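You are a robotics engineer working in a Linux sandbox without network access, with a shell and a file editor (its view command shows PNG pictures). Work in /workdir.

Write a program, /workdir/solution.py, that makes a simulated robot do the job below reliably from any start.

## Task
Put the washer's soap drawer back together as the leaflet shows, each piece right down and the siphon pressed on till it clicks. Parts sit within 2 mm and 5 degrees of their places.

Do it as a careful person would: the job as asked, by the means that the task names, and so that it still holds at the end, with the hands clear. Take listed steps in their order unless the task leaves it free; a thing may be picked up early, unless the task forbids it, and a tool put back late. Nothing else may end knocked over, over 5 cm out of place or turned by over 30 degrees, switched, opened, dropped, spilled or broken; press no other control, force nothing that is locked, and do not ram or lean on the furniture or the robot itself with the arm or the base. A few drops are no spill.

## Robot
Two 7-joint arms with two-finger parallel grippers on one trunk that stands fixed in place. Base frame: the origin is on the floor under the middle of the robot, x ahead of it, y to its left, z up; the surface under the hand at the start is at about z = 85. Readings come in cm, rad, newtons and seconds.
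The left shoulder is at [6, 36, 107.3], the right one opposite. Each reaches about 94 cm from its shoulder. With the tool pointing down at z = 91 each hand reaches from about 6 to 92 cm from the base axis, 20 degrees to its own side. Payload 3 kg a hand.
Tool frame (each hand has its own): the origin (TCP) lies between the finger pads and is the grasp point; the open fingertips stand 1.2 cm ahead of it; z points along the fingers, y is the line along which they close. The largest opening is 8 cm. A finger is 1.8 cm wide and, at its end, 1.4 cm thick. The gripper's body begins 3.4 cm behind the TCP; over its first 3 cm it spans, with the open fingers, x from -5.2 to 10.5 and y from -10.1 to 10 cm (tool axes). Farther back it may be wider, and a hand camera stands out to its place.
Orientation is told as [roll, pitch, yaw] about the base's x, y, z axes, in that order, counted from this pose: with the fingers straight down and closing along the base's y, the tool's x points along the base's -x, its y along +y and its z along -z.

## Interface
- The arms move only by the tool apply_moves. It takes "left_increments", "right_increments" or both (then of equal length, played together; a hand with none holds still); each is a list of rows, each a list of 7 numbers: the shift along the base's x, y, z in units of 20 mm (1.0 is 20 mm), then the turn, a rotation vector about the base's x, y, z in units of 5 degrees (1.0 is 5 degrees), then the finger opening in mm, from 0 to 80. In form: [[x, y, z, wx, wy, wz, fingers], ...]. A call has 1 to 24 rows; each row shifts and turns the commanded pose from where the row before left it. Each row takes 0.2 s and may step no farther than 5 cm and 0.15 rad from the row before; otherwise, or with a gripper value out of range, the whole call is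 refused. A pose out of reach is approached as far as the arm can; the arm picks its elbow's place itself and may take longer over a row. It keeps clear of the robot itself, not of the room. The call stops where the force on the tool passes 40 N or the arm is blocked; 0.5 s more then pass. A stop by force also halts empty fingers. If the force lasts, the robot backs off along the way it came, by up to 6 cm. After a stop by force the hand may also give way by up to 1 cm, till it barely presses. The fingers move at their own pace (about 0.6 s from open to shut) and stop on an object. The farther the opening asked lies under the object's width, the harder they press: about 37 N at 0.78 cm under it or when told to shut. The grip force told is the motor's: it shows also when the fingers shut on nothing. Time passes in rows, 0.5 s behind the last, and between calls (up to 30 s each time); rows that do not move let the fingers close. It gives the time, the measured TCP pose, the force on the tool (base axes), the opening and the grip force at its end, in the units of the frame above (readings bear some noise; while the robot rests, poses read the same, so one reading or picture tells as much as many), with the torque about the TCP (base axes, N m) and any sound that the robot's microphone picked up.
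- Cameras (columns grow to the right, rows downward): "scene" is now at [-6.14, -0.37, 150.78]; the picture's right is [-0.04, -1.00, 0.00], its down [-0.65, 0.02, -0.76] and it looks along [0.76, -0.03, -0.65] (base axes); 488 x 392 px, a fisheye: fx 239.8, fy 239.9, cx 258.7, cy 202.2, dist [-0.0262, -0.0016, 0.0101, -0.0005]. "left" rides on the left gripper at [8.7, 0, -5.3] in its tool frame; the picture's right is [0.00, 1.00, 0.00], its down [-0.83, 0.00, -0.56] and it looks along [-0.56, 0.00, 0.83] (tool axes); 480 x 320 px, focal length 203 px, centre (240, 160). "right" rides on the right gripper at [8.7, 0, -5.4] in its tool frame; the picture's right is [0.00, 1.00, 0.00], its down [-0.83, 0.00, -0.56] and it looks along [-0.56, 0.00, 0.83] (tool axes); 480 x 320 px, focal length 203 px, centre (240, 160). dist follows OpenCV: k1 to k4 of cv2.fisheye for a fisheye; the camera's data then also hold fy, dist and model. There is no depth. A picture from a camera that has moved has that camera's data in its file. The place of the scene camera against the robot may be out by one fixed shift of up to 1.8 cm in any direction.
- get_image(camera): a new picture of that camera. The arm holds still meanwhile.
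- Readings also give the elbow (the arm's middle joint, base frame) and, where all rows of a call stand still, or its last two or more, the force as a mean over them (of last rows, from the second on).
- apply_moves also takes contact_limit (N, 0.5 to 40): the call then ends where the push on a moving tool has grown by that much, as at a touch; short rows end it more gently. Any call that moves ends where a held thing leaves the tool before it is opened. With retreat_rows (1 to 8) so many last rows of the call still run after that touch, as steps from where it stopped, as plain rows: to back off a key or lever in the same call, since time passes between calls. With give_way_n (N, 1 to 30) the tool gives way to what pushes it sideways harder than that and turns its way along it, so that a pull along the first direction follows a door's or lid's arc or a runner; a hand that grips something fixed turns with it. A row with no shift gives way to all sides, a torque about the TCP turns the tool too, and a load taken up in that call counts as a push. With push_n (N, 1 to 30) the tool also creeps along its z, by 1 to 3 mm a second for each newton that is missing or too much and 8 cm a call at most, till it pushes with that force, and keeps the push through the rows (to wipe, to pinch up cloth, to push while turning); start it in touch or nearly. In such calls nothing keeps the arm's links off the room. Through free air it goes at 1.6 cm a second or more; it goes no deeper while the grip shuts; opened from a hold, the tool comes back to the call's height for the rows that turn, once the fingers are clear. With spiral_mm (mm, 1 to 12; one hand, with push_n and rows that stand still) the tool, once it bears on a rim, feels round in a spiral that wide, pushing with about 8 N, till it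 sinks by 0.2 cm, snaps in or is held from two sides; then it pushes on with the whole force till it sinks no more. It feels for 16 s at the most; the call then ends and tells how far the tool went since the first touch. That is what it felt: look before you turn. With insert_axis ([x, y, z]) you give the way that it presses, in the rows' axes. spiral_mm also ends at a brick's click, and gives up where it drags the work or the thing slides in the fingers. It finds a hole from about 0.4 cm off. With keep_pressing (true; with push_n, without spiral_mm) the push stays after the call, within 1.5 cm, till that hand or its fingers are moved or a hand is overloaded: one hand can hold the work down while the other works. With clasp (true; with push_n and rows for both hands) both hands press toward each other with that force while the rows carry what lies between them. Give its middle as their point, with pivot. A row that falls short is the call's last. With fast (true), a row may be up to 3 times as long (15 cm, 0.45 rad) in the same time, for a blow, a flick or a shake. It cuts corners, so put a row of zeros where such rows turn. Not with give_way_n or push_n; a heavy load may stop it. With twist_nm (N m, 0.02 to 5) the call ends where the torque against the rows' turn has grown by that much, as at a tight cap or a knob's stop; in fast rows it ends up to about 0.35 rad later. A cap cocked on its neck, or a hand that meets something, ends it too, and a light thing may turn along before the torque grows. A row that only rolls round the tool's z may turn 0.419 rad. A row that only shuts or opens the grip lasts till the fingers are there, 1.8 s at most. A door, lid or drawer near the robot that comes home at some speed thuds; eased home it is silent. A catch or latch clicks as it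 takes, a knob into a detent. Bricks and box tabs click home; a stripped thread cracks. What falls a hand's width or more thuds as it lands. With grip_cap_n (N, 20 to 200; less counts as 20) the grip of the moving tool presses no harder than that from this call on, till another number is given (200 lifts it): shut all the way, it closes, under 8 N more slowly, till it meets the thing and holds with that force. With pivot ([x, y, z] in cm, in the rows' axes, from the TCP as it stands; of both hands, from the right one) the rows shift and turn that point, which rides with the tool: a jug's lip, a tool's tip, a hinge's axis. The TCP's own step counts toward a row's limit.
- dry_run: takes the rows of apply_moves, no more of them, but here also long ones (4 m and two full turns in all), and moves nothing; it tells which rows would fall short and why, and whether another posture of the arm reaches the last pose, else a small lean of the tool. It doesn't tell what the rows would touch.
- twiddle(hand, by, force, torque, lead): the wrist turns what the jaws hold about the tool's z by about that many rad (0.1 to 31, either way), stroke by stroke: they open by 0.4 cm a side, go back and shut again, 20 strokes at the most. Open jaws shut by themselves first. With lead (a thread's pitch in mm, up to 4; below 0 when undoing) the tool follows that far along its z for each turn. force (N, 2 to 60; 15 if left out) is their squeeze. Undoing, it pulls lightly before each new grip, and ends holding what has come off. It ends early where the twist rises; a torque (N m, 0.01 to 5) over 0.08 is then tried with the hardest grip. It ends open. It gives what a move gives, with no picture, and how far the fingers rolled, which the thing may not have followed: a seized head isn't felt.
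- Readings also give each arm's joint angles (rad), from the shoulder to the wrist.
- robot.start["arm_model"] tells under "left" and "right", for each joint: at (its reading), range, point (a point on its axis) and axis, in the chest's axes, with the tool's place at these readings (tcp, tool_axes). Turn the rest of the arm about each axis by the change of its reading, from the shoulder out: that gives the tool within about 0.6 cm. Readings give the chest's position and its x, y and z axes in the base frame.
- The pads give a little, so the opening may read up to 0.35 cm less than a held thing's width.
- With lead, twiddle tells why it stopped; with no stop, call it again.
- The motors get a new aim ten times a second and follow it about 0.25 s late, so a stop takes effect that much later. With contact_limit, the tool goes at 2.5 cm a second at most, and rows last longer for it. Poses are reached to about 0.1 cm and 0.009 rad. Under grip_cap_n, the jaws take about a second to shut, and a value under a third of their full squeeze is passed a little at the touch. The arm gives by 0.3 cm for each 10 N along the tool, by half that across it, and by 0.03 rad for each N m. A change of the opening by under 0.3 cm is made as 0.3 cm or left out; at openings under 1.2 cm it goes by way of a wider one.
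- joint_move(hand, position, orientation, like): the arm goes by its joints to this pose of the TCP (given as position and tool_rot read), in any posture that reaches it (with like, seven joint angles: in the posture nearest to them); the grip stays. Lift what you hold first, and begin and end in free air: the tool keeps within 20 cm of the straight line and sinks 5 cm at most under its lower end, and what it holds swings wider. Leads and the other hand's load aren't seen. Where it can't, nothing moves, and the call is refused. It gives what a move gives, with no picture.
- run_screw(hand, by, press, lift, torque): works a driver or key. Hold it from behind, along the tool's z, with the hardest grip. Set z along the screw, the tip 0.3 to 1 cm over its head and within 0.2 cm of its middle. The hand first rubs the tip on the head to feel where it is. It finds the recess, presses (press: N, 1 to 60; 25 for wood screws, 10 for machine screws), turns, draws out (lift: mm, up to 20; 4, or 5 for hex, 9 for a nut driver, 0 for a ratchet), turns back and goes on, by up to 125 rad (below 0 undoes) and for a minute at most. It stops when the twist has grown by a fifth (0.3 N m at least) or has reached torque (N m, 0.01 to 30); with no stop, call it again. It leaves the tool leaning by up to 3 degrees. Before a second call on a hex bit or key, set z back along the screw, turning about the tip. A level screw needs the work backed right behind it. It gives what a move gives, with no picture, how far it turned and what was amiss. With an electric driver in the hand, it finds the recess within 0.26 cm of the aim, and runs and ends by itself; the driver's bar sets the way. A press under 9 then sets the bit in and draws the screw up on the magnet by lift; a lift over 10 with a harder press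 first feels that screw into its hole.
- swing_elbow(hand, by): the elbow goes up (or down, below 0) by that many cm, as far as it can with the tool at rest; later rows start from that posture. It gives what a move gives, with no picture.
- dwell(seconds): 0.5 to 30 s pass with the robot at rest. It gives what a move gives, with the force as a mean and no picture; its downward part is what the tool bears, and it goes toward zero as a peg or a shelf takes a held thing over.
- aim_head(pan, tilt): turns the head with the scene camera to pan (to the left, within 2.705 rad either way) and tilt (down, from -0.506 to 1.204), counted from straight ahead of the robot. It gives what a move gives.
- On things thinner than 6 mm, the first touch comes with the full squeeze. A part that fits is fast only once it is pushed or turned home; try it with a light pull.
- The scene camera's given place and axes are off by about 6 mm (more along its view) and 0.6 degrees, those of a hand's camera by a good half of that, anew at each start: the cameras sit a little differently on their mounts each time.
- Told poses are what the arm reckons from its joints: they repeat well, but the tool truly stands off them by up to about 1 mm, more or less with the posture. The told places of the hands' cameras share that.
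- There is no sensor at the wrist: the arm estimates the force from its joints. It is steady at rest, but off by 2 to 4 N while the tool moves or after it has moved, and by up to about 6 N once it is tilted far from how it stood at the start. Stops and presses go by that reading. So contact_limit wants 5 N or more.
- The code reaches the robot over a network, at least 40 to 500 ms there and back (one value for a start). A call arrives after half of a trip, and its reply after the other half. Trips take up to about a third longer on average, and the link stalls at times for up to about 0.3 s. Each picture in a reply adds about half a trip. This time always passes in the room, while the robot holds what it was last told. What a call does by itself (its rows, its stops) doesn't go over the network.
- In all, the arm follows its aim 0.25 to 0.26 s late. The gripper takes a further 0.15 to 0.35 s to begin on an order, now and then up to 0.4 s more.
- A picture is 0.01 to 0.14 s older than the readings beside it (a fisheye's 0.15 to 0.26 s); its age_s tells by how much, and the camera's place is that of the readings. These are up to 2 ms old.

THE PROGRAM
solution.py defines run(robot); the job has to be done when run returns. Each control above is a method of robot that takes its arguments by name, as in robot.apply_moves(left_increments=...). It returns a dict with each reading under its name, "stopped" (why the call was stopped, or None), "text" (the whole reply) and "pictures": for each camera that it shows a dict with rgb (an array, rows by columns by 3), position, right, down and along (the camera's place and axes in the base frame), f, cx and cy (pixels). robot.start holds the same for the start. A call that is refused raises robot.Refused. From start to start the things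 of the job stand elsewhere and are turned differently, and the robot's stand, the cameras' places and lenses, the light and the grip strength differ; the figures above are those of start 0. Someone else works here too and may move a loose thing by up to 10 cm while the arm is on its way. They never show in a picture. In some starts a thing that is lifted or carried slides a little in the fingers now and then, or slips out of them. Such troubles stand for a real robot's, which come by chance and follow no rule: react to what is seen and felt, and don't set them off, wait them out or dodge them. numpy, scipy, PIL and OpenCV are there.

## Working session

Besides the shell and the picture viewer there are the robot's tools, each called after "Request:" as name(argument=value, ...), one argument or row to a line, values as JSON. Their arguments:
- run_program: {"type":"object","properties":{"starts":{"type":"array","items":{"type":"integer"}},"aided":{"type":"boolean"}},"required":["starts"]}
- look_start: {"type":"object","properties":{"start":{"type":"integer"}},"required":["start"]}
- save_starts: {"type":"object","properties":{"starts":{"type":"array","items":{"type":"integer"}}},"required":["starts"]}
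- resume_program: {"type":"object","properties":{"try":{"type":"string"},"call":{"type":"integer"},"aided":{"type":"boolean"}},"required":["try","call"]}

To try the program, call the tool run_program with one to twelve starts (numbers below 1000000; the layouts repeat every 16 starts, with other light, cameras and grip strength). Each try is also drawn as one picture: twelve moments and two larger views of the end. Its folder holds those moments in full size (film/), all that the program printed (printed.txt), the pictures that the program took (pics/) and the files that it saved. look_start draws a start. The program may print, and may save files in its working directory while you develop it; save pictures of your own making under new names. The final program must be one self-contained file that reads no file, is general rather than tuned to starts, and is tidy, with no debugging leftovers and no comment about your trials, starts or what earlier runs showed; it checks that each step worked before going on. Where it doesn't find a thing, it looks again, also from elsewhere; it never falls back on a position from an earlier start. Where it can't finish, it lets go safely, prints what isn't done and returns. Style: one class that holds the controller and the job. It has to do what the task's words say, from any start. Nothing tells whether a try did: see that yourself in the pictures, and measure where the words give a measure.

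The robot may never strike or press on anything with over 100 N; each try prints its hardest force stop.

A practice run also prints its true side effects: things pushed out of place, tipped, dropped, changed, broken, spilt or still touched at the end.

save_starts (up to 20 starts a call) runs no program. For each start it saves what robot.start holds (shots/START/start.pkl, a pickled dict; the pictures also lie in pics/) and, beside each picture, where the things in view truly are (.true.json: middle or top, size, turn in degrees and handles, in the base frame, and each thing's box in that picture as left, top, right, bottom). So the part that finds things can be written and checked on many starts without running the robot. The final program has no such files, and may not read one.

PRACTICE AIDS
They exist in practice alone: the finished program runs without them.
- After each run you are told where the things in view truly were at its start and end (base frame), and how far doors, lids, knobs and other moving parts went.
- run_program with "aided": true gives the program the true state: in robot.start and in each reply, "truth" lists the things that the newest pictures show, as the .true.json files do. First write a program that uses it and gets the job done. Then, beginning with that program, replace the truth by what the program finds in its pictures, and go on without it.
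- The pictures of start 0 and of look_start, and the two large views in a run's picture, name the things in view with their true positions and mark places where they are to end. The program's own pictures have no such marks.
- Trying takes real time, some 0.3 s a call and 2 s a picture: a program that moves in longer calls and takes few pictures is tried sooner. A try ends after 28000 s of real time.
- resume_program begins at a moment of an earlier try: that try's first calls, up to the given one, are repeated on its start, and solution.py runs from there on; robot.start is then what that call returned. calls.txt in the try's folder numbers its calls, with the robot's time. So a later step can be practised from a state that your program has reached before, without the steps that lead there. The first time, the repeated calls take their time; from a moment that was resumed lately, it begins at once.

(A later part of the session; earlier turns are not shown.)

```bash
cd /workdir && sed -n 1,420p solution.py
```

```text
"""Puts a washer's soap drawer back together with two arms and their cameras.

Lengths are in cm and poses are 4 x 4 matrices. Every piece has a model made of convex solids,
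with its origin at the middle of its foot and its axes as they lie in the finished drawer. The
models are fitted to the edges in the pictures, and they also keep the hands clear of things.
"""
from collections import Counter
from itertools import chain, islice, product
from types import SimpleNamespace as Record

import cv2
import numpy as np
from scipy.ndimage import gaussian_filter, gaussian_filter1d
from scipy.optimize import differential_evolution
from scipy.spatial import ConvexHull
from scipy.spatial.transform import Rotation


# ---------------------------------------------------------------------------- geometry

X, Y, Z = np.eye(3)


def shift(x=0.0, y=0.0, z=0.0):
    pose = np.eye(4)
    pose[:3, 3] = x, y, z
    return pose


def twist(six):
    """The pose given by a shift and a rotation vector in rad."""
    pose = shift(*six[:3])
    pose[:3, :3] = cv2.Rodrigues(np.array(six[3:], float))[0]
    return pose


def turn(x=0.0, y=0.0, z=0.0):
    """The pose given by a rotation vector in degrees."""
    return twist(np.radians([0, 0, 0, x, y, z]))


def axes(y, z, origin=(0, 0, 0)):
    """The pose that has these y and z axes."""
    pose = shift(*origin)
    pose[:3, :3] = np.column_stack([np.cross(y, z), y, z])
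    return pose


def inverse(pose):
    return np.linalg.inv(pose)


def carry(pose, points):
    return np.asarray(points, float) @ pose[:3, :3].T + pose[:3, 3]


def unit(vectors):
    return vectors / np.maximum(np.linalg.norm(vectors, axis=-1, keepdims=True), 1e-9)


def rotation_vector(pose):
    return Rotation.from_matrix(pose[:3, :3]).as_rotvec()


def heading(vector):
    return np.degrees(np.arctan2(vector[1], vector[0]))


def wrapped(degrees):
    return (degrees + 180) % 360 - 180


def turn_about(point, x=0.0, y=0.0, z=0.0):
    return shift(*point) @ turn(x, y, z) @ shift(*np.negative(point))


def levelled(pose, height):
    """The pose of a thing that stands flat at this height."""
    return shift(*pose[:2, 3], height) @ turn(z=heading(pose[:3, 0]))


def half_turned(pose, middle):
    """The pose turned by 180 degrees about the vertical through a point of its own."""
    return turn_about(carry(pose, middle), z=180) @ pose


def backed_off(tool, distance):
    """A tool pose raised as nearly straight up as a thing between the fingers allows."""
    return shift(*distance * unit(Z - tool[2, 1] * tool[:3, 1])) @ tool


def ramp(value, low, high):
    return np.clip((value - low) / (high - low), 0, 1)


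def spread(start, end, spacing=0.5):
    """Evenly spaced points on a line, and the line's direction at each."""
    start, end = np.array(start, float), np.array(end, float)
    count = max(1, round(np.linalg.norm(end - start) / spacing))
    points = start + (np.arange(count)[:, None] + 0.5) / count * (end - start)
    return points, np.tile(unit(end - start), (count, 1))


def box(xs, ys, zs, bevel=0.0, pose=np.eye(4)):
    """A solid, given by its corners and by the pose that they are counted from."""
    corners = np.array(list(product(xs, ys, zs)), float)
    if bevel:
        inward = bevel * np.sign(corners.mean(0) - corners)
        corners = np.vstack([corners + inward * (1 - np.eye(3)[k]) for k in range(3)])
    return corners, pose


def ring(radius, z, count=24):
    angles = np.arange(count) * 2 * np.pi / count
    return np.column_stack([radius * np.cos(angles), radius * np.sin(angles), np.full(count, z)])


def rod(radius, low, high, bevel=0.08):
    rings = [ring(radius - bevel, low), ring(radius, low + bevel),
             ring(radius, high - bevel), ring(radius - bevel, high)]
    return np.vstack(rings), np.eye(4)


def boxes_round(solids):
    """The bounding boxes of solids, as their poses and their half sizes."""
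    frames = [pose @ shift(*(points.min(0) + points.max(0)) / 2) for points, pose in solids]
    return np.array(frames), np.array([np.ptp(points, axis=0) / 2 for points, _ in solids])


def placed(pose, boxes):
    return pose @ boxes[0], boxes[1]


def joined(groups):
    groups = [(np.zeros((0, 4, 4)), np.zeros((0, 3)))] + list(groups)
    return tuple(np.concatenate(column) for column in zip(*groups))


def clearance(first, second):
    """How far two sets of boxes are apart at least, by separating axes; below 0 they overlap."""
    (frames_a, half_a), (frames_b, half_b) = first, second
    if not len(half_a) or not len(half_b):
        return np.inf
    relative = np.linalg.inv(frames_a)[:, None] @ frames_b[None]
    rot, offset = relative[..., :3, :3], relative[..., :3, 3]
    by_a = abs(offset) - half_a[:, None] - np.einsum("nmij,mj->nmi", abs(rot), half_b)
    by_b = (abs(np.einsum("nmij,nmi->nmj", rot, offset)) - half_b[None]
            - np.einsum("nmij,ni->nmj", abs(rot), half_a))
    apart = np.maximum(by_a.max(2), by_b.max(2))
    a, b = np.nonzero(apart < 2.0)
    if len(a):
        rot, offset = rot[a, b], offset[a, b]
        lines = np.cross(np.eye(3)[None, :, None], rot.transpose(0, 2, 1)[:, None])
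        lines = lines.reshape(-1, 9, 3)
        length = np.linalg.norm(lines, axis=2)
        by_edges = (abs(lines @ offset[..., None]) - abs(lines) @ half_a[a, :, None]
                    - abs(lines @ rot) @ half_b[b, :, None])[..., 0] / np.maximum(length, 1e-6)
        apart[a, b] = np.maximum(apart[a, b], np.where(length > 0.01, by_edges, -np.inf).max(1))
    return apart.min()


def in_the_way(boxes, eye, points, beyond=False):
    """Which rays from the eye meet a box before their point, or also beyond it."""
    rays = (points - eye).astype(np.float32)
    end = np.inf if beyond else 1 - 0.25 / np.linalg.norm(rays, axis=1)
    met = np.zeros(len(points), bool)
    for frame, half in zip(*boxes):
        rot = frame[:3, :3].astype(np.float32)
        start = (eye - frame[:3, 3]) @ rot
        pace = 1 / (rot.T @ rays.T + 1e-12)
        middle, span = -start[:, None] * pace, half[:, None] * abs(pace)
        enter, leave = (middle - span).max(0), (middle + span).min(0)
        met |= (enter < leave) & (enter < end) & (leave > 0)
    return met


def pierces(hulls, eye, points):
    """Which endless rays from the eye through the points meet one of these convex solids."""
    met = np.zeros(len(points), bool)
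    for planes in hulls:
        pace = (points - eye) @ planes[:, :3].T
        at = -(planes[:, :3] @ eye + planes[:, 3]) / np.where(pace == 0, 1e-12, pace)
        enter = np.where(pace < 0, at, 0).max(1)
        met |= enter < np.where(pace >= 0, at, np.inf).min(1)
    return met


# ---------------------------------------------------------------------------- models

# The robot: the side of each arm, and the hand in its tool frame.
SIDES = {"left": 1, "right": -1}
OTHER = {"left": "right", "right": "left"}
DOWN = turn(y=180)
FINGER = boxes_round([box((-0.9, 0.9), (0, 1.45), (-0.5, 1.2)), box((-1, 1), (0.8, 2.05), (-1.4, -0.5)),
                      box((-1.1, 1.1), (1, 2.65), (-3.6, -1.4))])
PALM = boxes_round([box((-2, 2), (-9.4, 9.4), (-4.6, -3.45)), box((-2.3, 2.3), (-10.1, 10.1), (-10.5, -4.4)),
                    box((-1.25, 1.25), (-1.5, 1.5), (-1.25, 1.25), pose=shift(9.2, 0, -6.6) @ turn(y=-34)),
                    box((2, 8.5), (-1.4, 1.4), (-10, -7)), box((-5.3, -2), (-2, 2), (-8.2, -4.2)),
                    box((-4.6, 4.6), (-4.6, 4.6), (-27, -9.5)), box((4, 9.5), (-4, 4), (-19, -12.5))])
WIDE_OPEN, NEARLY_SHUT = 8.0, 1.3
FINGERTIP = box((-0.9, 0.9), (0, 1.45), (1.2,))[0]


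def fingers(gap):
    return joined(placed(turn(z=way) @ shift(y=gap / 2), FINGER) for way in (0, 180))


def hand_boxes(pose, gap):
    return placed(pose, joined([fingers(gap), PALM]))


def gripping(pose, width):
    """The boxes of a hand whose fingers open and shut round a thing that wide."""
    return joined([hand_boxes(pose, min(width + 1.8, WIDE_OPEN)), placed(pose, fingers(width))])


def model(colour, solids, rests, lines=(), hole=None, bulk=None, grasps=(), leeway=2.0, **more):
    """A thing's solids and the points on its edges, each with the normals of its two faces.

    rests: the ways it can lie, each a turn and the height of its most telling cross section.
    lines: thin marks on it, each from a point to a point, and 1 if light or -1 if dark.
    hole: the middle, radius and depth of a round hole through a plate.
    bulk: the solids that stand for it when room is reckoned, if not its own.
    leeway: the room that it is given while it is carried.
    """
    hulls, edges = [], []
    for points, _ in solids:
        hull = ConvexHull(points)
        hulls.append(np.unique(hull.equations.round(6), axis=0))
        for face, neighbours in enumerate(hull.neighbors):
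            for other in neighbours[neighbours > face]:
                normals = hull.equations[[face, other], :3]
                if normals[0] @ normals[1] < 0.9999:
                    ends = points[np.intersect1d(hull.simplices[face], hull.simplices[other])]
                    if np.linalg.norm(ends[0] - ends[1]) > 0.19:
                        edges += [(*spot, normals, False) for spot in zip(*spread(*ends))]
    if hole:
        middle, radius, depth = hole
        for way, up in product(ring(1.0, 0.0), (-1, 1)):
            edges.append((middle + radius * way + up * depth / 2 * Z, np.cross(Z, way),
                          np.array([-way, up * Z]), True))
    points, along, normals, inner = map(np.array, zip(*edges))
    marks = [(*spot, sign) for start, end, sign in lines for spot in zip(*spread(start, end, 0.4))]
    boxes, corners = boxes_round(bulk or solids), np.vstack([corners for corners, _ in solids])
    return Record(colour=colour, hulls=hulls, boxes=boxes, rests=rests, corners=corners,
                  middle=(corners.min(0) + corners.max(0)) / 2, leeway=leeway,
                  points=points, along=along, normals=normals, inner=inner,
                  marks=[np.array(column) for column in zip(*marks)],
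                  grasps=[grasp for grasp in grasps if grasp.width < WIDE_OPEN - 0.5
                          and clearance(placed(grasp.pose, PALM), boxes) > 0.4], **more)


def pinches(tip, closing, approach, width, leans, cost=0.0, final=False, on_ground=False):
    """Grasps whose fingertips reach to tip, leaning about the closing line, both ways round.

    final: the piece can be fitted when held so. on_ground: the fingertips may touch the table."""
    grasps = []
    for lean, way in product(leans, (1, -1)):
        base = axes(way * np.array(closing), approach, tip)
        sin, cos = np.sin(np.radians(lean)), np.cos(np.radians(lean))
        pose = base @ shift(-0.35 * sin, 0, -1.2 * cos - 0.9 * abs(sin)) @ turn(y=lean)
        grasps.append(Record(pose=pose, width=width, final=final, on_ground=on_ground, cost=cost, becomes=None))
    return grasps


def askew(grasps, axis, angles):
    """Grasps for tight places: turned about an axis, so that the jaws swing the piece into line."""
    return [Record(pose=turn_about(carry(grasp.pose, 0.35 * Z), *way * angle * axis) @ grasp.pose,
                   width=grasp.width / np.cos(np.radians(angle)) + 1.8 * np.tan(np.radians(angle)),
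                   final=False, on_ground=grasp.on_ground, cost=grasp.cost + 2 + angle / 10, becomes=grasp)
            for grasp, angle, way in product(grasps, angles, (1, -1))]


LEANS = (0, -10, 10, -20, 20, -30, 30)
WIDE_LEANS = (0, -15, 15, -30, 30, -42, 42)
FEW_LEANS = (0, -25, 25)


def rim_pinches(rim, normal, width):
    """Grasps by the faces of a flat piece, from points of its rim that come with the way out there."""
    grasps = []
    for (edge, out), depth in product(rim, (1.4, 0.8)):
        straight = pinches(edge - depth * out, normal, -out, width, WIDE_LEANS, 3.5 - 1.5 * depth, final=out[2] > 0)
        grasps += straight + askew(straight[:2], np.cross(out, normal), (20, 40))
    return grasps


def plate(colour, width, slot, holder):
    """The gate or the divider: a flat piece with a tab, which goes into its slot either way round."""
    grasps = pinches((0, 0, 4.9), Y, -Z, 0.3, LEANS, final=True)
    for side in (1, -1):
        grasps += pinches((0, 0.1 * side, 1.3), X, side * Y, width, (0,), on_ground=True)
        for z, closing, across in ((2.2, X, width), (3.3, Z, 6.6)):
            for leans, cost in (((0,), 2), ((-18, 18), 4), ((-32, 32), 7)):
                straight = pinches((0, 0.1 * side, z), closing, side * Y, across, leans, cost, on_ground=True)
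                grasps += straight + askew(straight, Y, (15, 30))
    rim = [((0, 0, 6.6), Z)] + [((x, 0, 0), -Z) for x in (-1.3, 1.3)]
    rim += [((side * width / 2, 0, z), side * X) for side, z in product((1, -1), (0.9, 3.5))]
    grasps += rim_pinches(rim, Y, 0.3)
    return model(colour, [box((-width / 2, width / 2), (-0.15, 0.15), (0, 4.45)),
                          box((-1.08, 1.08), (-0.15, 0.15), (4.45, 6.6))],
                 rests=[(turn(x=90), 0.25)], grasps=grasps, seat=shift(*slot, 0.4), entry=4.6,
                 arrivals=[turn(), turn(z=180)], holder=shift(*holder, 0))


def siphon():
    """When it lies, its x axis is taken to point down."""
    grasps = pinches((0, 0, 5.1), Y, -Z, 1.4, WIDE_LEANS[:5], final=True)
    for z, width, cost in ((1.1, 1.8, 0), (2.4, 1.8, 1), (5.7, 1.4, 1)):
        straight = pinches((0.65, 0, z), Y, X, width, WIDE_LEANS, cost)
        straight += pinches((0.3, 0, z), Y, X, width, (0,), cost + 1.5)
        grasps += straight + askew(straight, X, (15, 30, 45))
        for roll in (turn(z=-8), turn(z=8)):
            grasps += pinches(carry(roll, (0.38, 0, z)), roll[:3, 1], roll[:3, 0], width, WIDE_LEANS[:5], cost + 2)
    grasps += pinches((0.2, 0, 3.4), Z, X, 6.8, WIDE_LEANS, cost=1)
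    parts = (0.88, 0, 3.4), (0.68, 3.3, 6.8)
    bulk = [box((-0.95 * radius, 0.95 * radius), (-0.4 * radius, 0.4 * radius), (low, high), pose=turn(z=spin))
            for (radius, low, high), spin in product(parts, (0, 60, 120))]
    return model("blue", [rod(*part) for part in parts], [(turn(y=90), 0.9), (turn(), 3.0)], bulk=bulk,
                 grasps=grasps, seat=shift(3.0, -7.2, 0.6), entry=3.0,
                 arrivals=[turn(z=spin) for spin in range(0, 360, 15)])


def cover():
    """It may droop in the fingers. It may arrive with its near edge first, and fall flat when let go."""
    grasps = pinches((0, 2.2, 1.1), X, -Z, 0.8, LEANS, final=True)
    grasps += pinches((0, 2.25, 1.35), Y, -Z, 3.3, LEANS, cost=1.5)
    for y in (-3.2, 3.2):
        grasps += pinches((0, y, 0.15), X, -Z, 5.1, LEANS, cost=2)
        for roll in (turn(y=-22), turn(y=22)):
            grasps += pinches(carry(shift(0, y, 0.45) @ roll, 0.85 * Z), roll[:3, 0], roll[:3, 2], 4.8,
                              WIDE_LEANS[:5], cost=2, on_ground=True)
    rim = [((2.55 * side, y, 0.45), side * X) for side, y in product((1, -1), (-3.3, 0, 3.3))]
    rim += [((x, 4.75 * side, 0.45), side * Y) for side, x in product((1, -1), (-1.5, 1.5))]
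    grasps += rim_pinches(rim, Z, 0.75)
    solids = [box((-2.55, 2.55), (-4.75, 4.75), (0.62, 0.84)), box((-1.9, 1.9), (-3.9, 4.3), (0, 0.62)),
              box((-2.23, 2.23), (-3.8, 4.5), (0.2, 0.62)), box((-1.68, 1.68), (-4.55, 4.75), (0.2, 0.62)),
              box((-0.4, 0.4), (0.6, 3.9), (0.8, 2.47), bevel=0.08)]
    rests = [(turn(), 0.8), (turn(y=180 - 37), 1.5), (turn(y=180 + 37), 1.5), (turn(x=197), 1.5)]
    return model("blue", solids, rests, hole=(np.array([0, -1.96, 0.73]), 0.83, 0.22),
                 grasps=grasps, seat=shift(3.0, -5.25, 4.38), entry=2.4, leeway=3.5,
                 arrivals=[turn_about((-2.3, 0, 0.62), y=-tilt) for tilt in (0, 4, 7, 10)])


def front():
    """It slides down on the shell's flange, by the rails on its back."""
    grasps = []
    for x in (0, -1.2, 1.2, -2.5, 2.5, -4.5, 4.5):
        straight = pinches((x, 0, 5.6), Y, -Z, 1.6, LEANS, cost=abs(x) / 3, final=True)
        shallow = pinches((x, 0, 6.05), Y, -Z, 1.6, (0,), cost=abs(x) / 3 + 1, final=True)
        grasps += straight + shallow + askew(straight[:2], X, (8,)) + askew(shallow, X, (15, 22))
    for x in (-4.5, -2.0, 2.0, 4.5):
        for y, approach, cost in ((0.6, Y, 0), (0.15, Y, 1.5), (-0.9, -Y, 0), (-0.2, -Y, 1.5)):
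            grasps += pinches((x, y, 3.5), Z, approach, 7.0, FEW_LEANS, cost + abs(x) / 4)
        grasps += pinches((x, 0, 1.7), Y, Z, 1.6, FEW_LEANS, cost=2)
        grasps += pinches((0.8 * x, -0.88, 5.02), Z, Y, 0.4, FEW_LEANS, cost=3 + abs(x) / 4)  # by the ledge
    solids = [box((-6.8, 6.8), (-0.8, 0.8), (0, 7), bevel=0.22),
              box((-6.6, -5.6), (-1.5, -0.7), (0, 5)), box((5.6, 6.6), (-1.5, -0.7), (0, 5)),
              box((-6.6, 6.6), (-1.5, -0.7), (4.85, 5.2))]
    return model("white", solids, [(turn(), 6.5), (turn(x=90), 2.0), (turn(x=-90), 1.4)],
                 grasps=grasps, seat=shift(0, 10.85, 0.15), entry=4.85, arrivals=[turn()])


def shell():
    """The drawer's body, with the siphon's post and the ribs of the two slots."""
    solids = [box((x - 0.1, x + 0.1), (-9.8, 9.8), (0.13, 5)) for x in (-5.37, 0.6, 5.37)]
    solids += [box((-5.4, 5.4), (-9.98, -9.8), (0.13, 5)), box((-6.09, 6.09), (9.8, 9.98), (0.15, 4.93)),
               box((-5.3, 5.3), (-9.8, 9.8), (0.15, 0.38)), box((2.6, 3.4), (-7.6, -6.8), (0.3, 3.5))]
    lines = [((x - 0.65, y, 0.4), (x + 0.65, y, 0.4), -1) for x, y in ((3.0, 4.98), (-2.4, 4.34), (-2.4, 3.65))]
    lines.append(((0.56, -9, 4.97), (0.56, 9, 4.97), 1))
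    ribs = [box((x - 0.25, x + 0.25), (y - 0.55, y + 0.55), (0.3, 4.8))
            for x, y in ((-5.05, -3.5), (0.25, -3.5), (0.95, 0), (5.05, 0))]
    grasps = pinches((-2.4, 9.89, 3.9), Y, -Z, 0.2, FEW_LEANS) + pinches((-5.37, 3.5, 3.9), X, -Z, 0.2, FEW_LEANS)
    return model("white", solids, [(turn(), 4.9)], lines, bulk=solids + ribs, grasps=grasps)


MODELS = {
    "mat": model("green", [box((-9.3, 9.3), (-27.8, 27.8), (-0.05, 0))], [(turn(), 0.02)]),
    "shell": shell(),
    "gate": plate("blue", 5.5, slot=(-2.4, -3.5), holder=(-5.2, 15.5)),
    "divider": plate("grey", 4.35, slot=(3.0, 0.0), holder=(3.3, 15.5)),
    "siphon": siphon(),
    "cover": cover(),
    "front": front(),
}
ORDER = ("gate", "divider", "siphon", "cover", "front")

# The workplace, counted from the middle of the kit board's mat.
TABLE_HEIGHT = 85.0
BOARD_HEIGHT = 1.1
PASSING_HEIGHT = 8.5
CARRYING_HEIGHTS = (2.2, 3.6, 7.1)
GROUND = boxes_round([box((-60, 60), (-90, 90), (-9, -BOARD_HEIGHT)),
                      box((-9.5, 9.5), (-28, 28), (-9, 0))])
LEAFLET = boxes_round([box((0, 0.6), (-7, 35), (0, 30.6), pose=shift(10.3, 0, -1.1) @ turn(y=14.8)),
                       box((10.2, 22.5), (-7, 35), (-1.1, -0.7))])
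OFF_TABLE = boxes_round([box((-200, -36), (-200, 200), (-2, -BOARD_HEIGHT))])
HOLDERS = boxes_round([box((x - 1.7, x + 1.7), (15.5 + y - 0.35, 15.5 + y + 0.35), (0, 1.4))
                       for x, y in product((-5.2, 3.3), (-0.55, 0.55))])
KEEP_OUT = boxes_round([box((26, 60), (-90, 90), (-2, 60)),      # shelf and machines along the wall
                        box((21.4, 26), (-45, -22), (-2, 16)),    # the cleaner
                        box((19.4, 22), (-45, -22), (-2, 6)),     # its knobs
                        box((21.4, 26), (-16.5, 90), (5, 36)),    # the press, and all behind the leaflet
                        box((19.8, 26), (-19, -7), (-2, 2.3)),    # the press's foot
                        box((-2, 29), (-2.2, 2.2), (-2.2, 2.2),   # the press's lever
                            pose=shift(13, -16, 36.4) @ turn(y=39)),
                        box((16, 60), (-90, -45), (-2, 23)),      # till
                        box((-9, 4), (-90, -45), (-2, 2)),        # button tray
                        box((-8, -1), (30.7, 43.5), (-2, 3.2)),   # brush
                        box((-10, 60), (48, 90), (-2, 4)),        # soap and scale
                        box((16, 60), (37, 90), (-2, 20))])       # printer

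HOVER = 6.5        # how far short of a grasp the hand stops to look
LOOKING_GAP = 4.0  # the least opening with which the fingers leave the view free
FULL_PUSH = 31.0   # newtons
FITTING_WINDING = 150.0  # degrees; past that the wrist is too near its stop to lower a piece straight
WOUND_SHOULDER = 1.65, 2.5  # rad of the first joint, past which an empty and a laden arm are unwound
GLIMPSED, FOUND, SURE = 0.2, 0.35, 0.6  # shares of a thing's outline that the pictures bear out
HANDOVER_COST, FAILURE_COST, UNFIT = 4.0, 2.0, 100.0
AMISS = 0.5  # how far from its seat a piece has to be seen for the pictures to be sure of it
```

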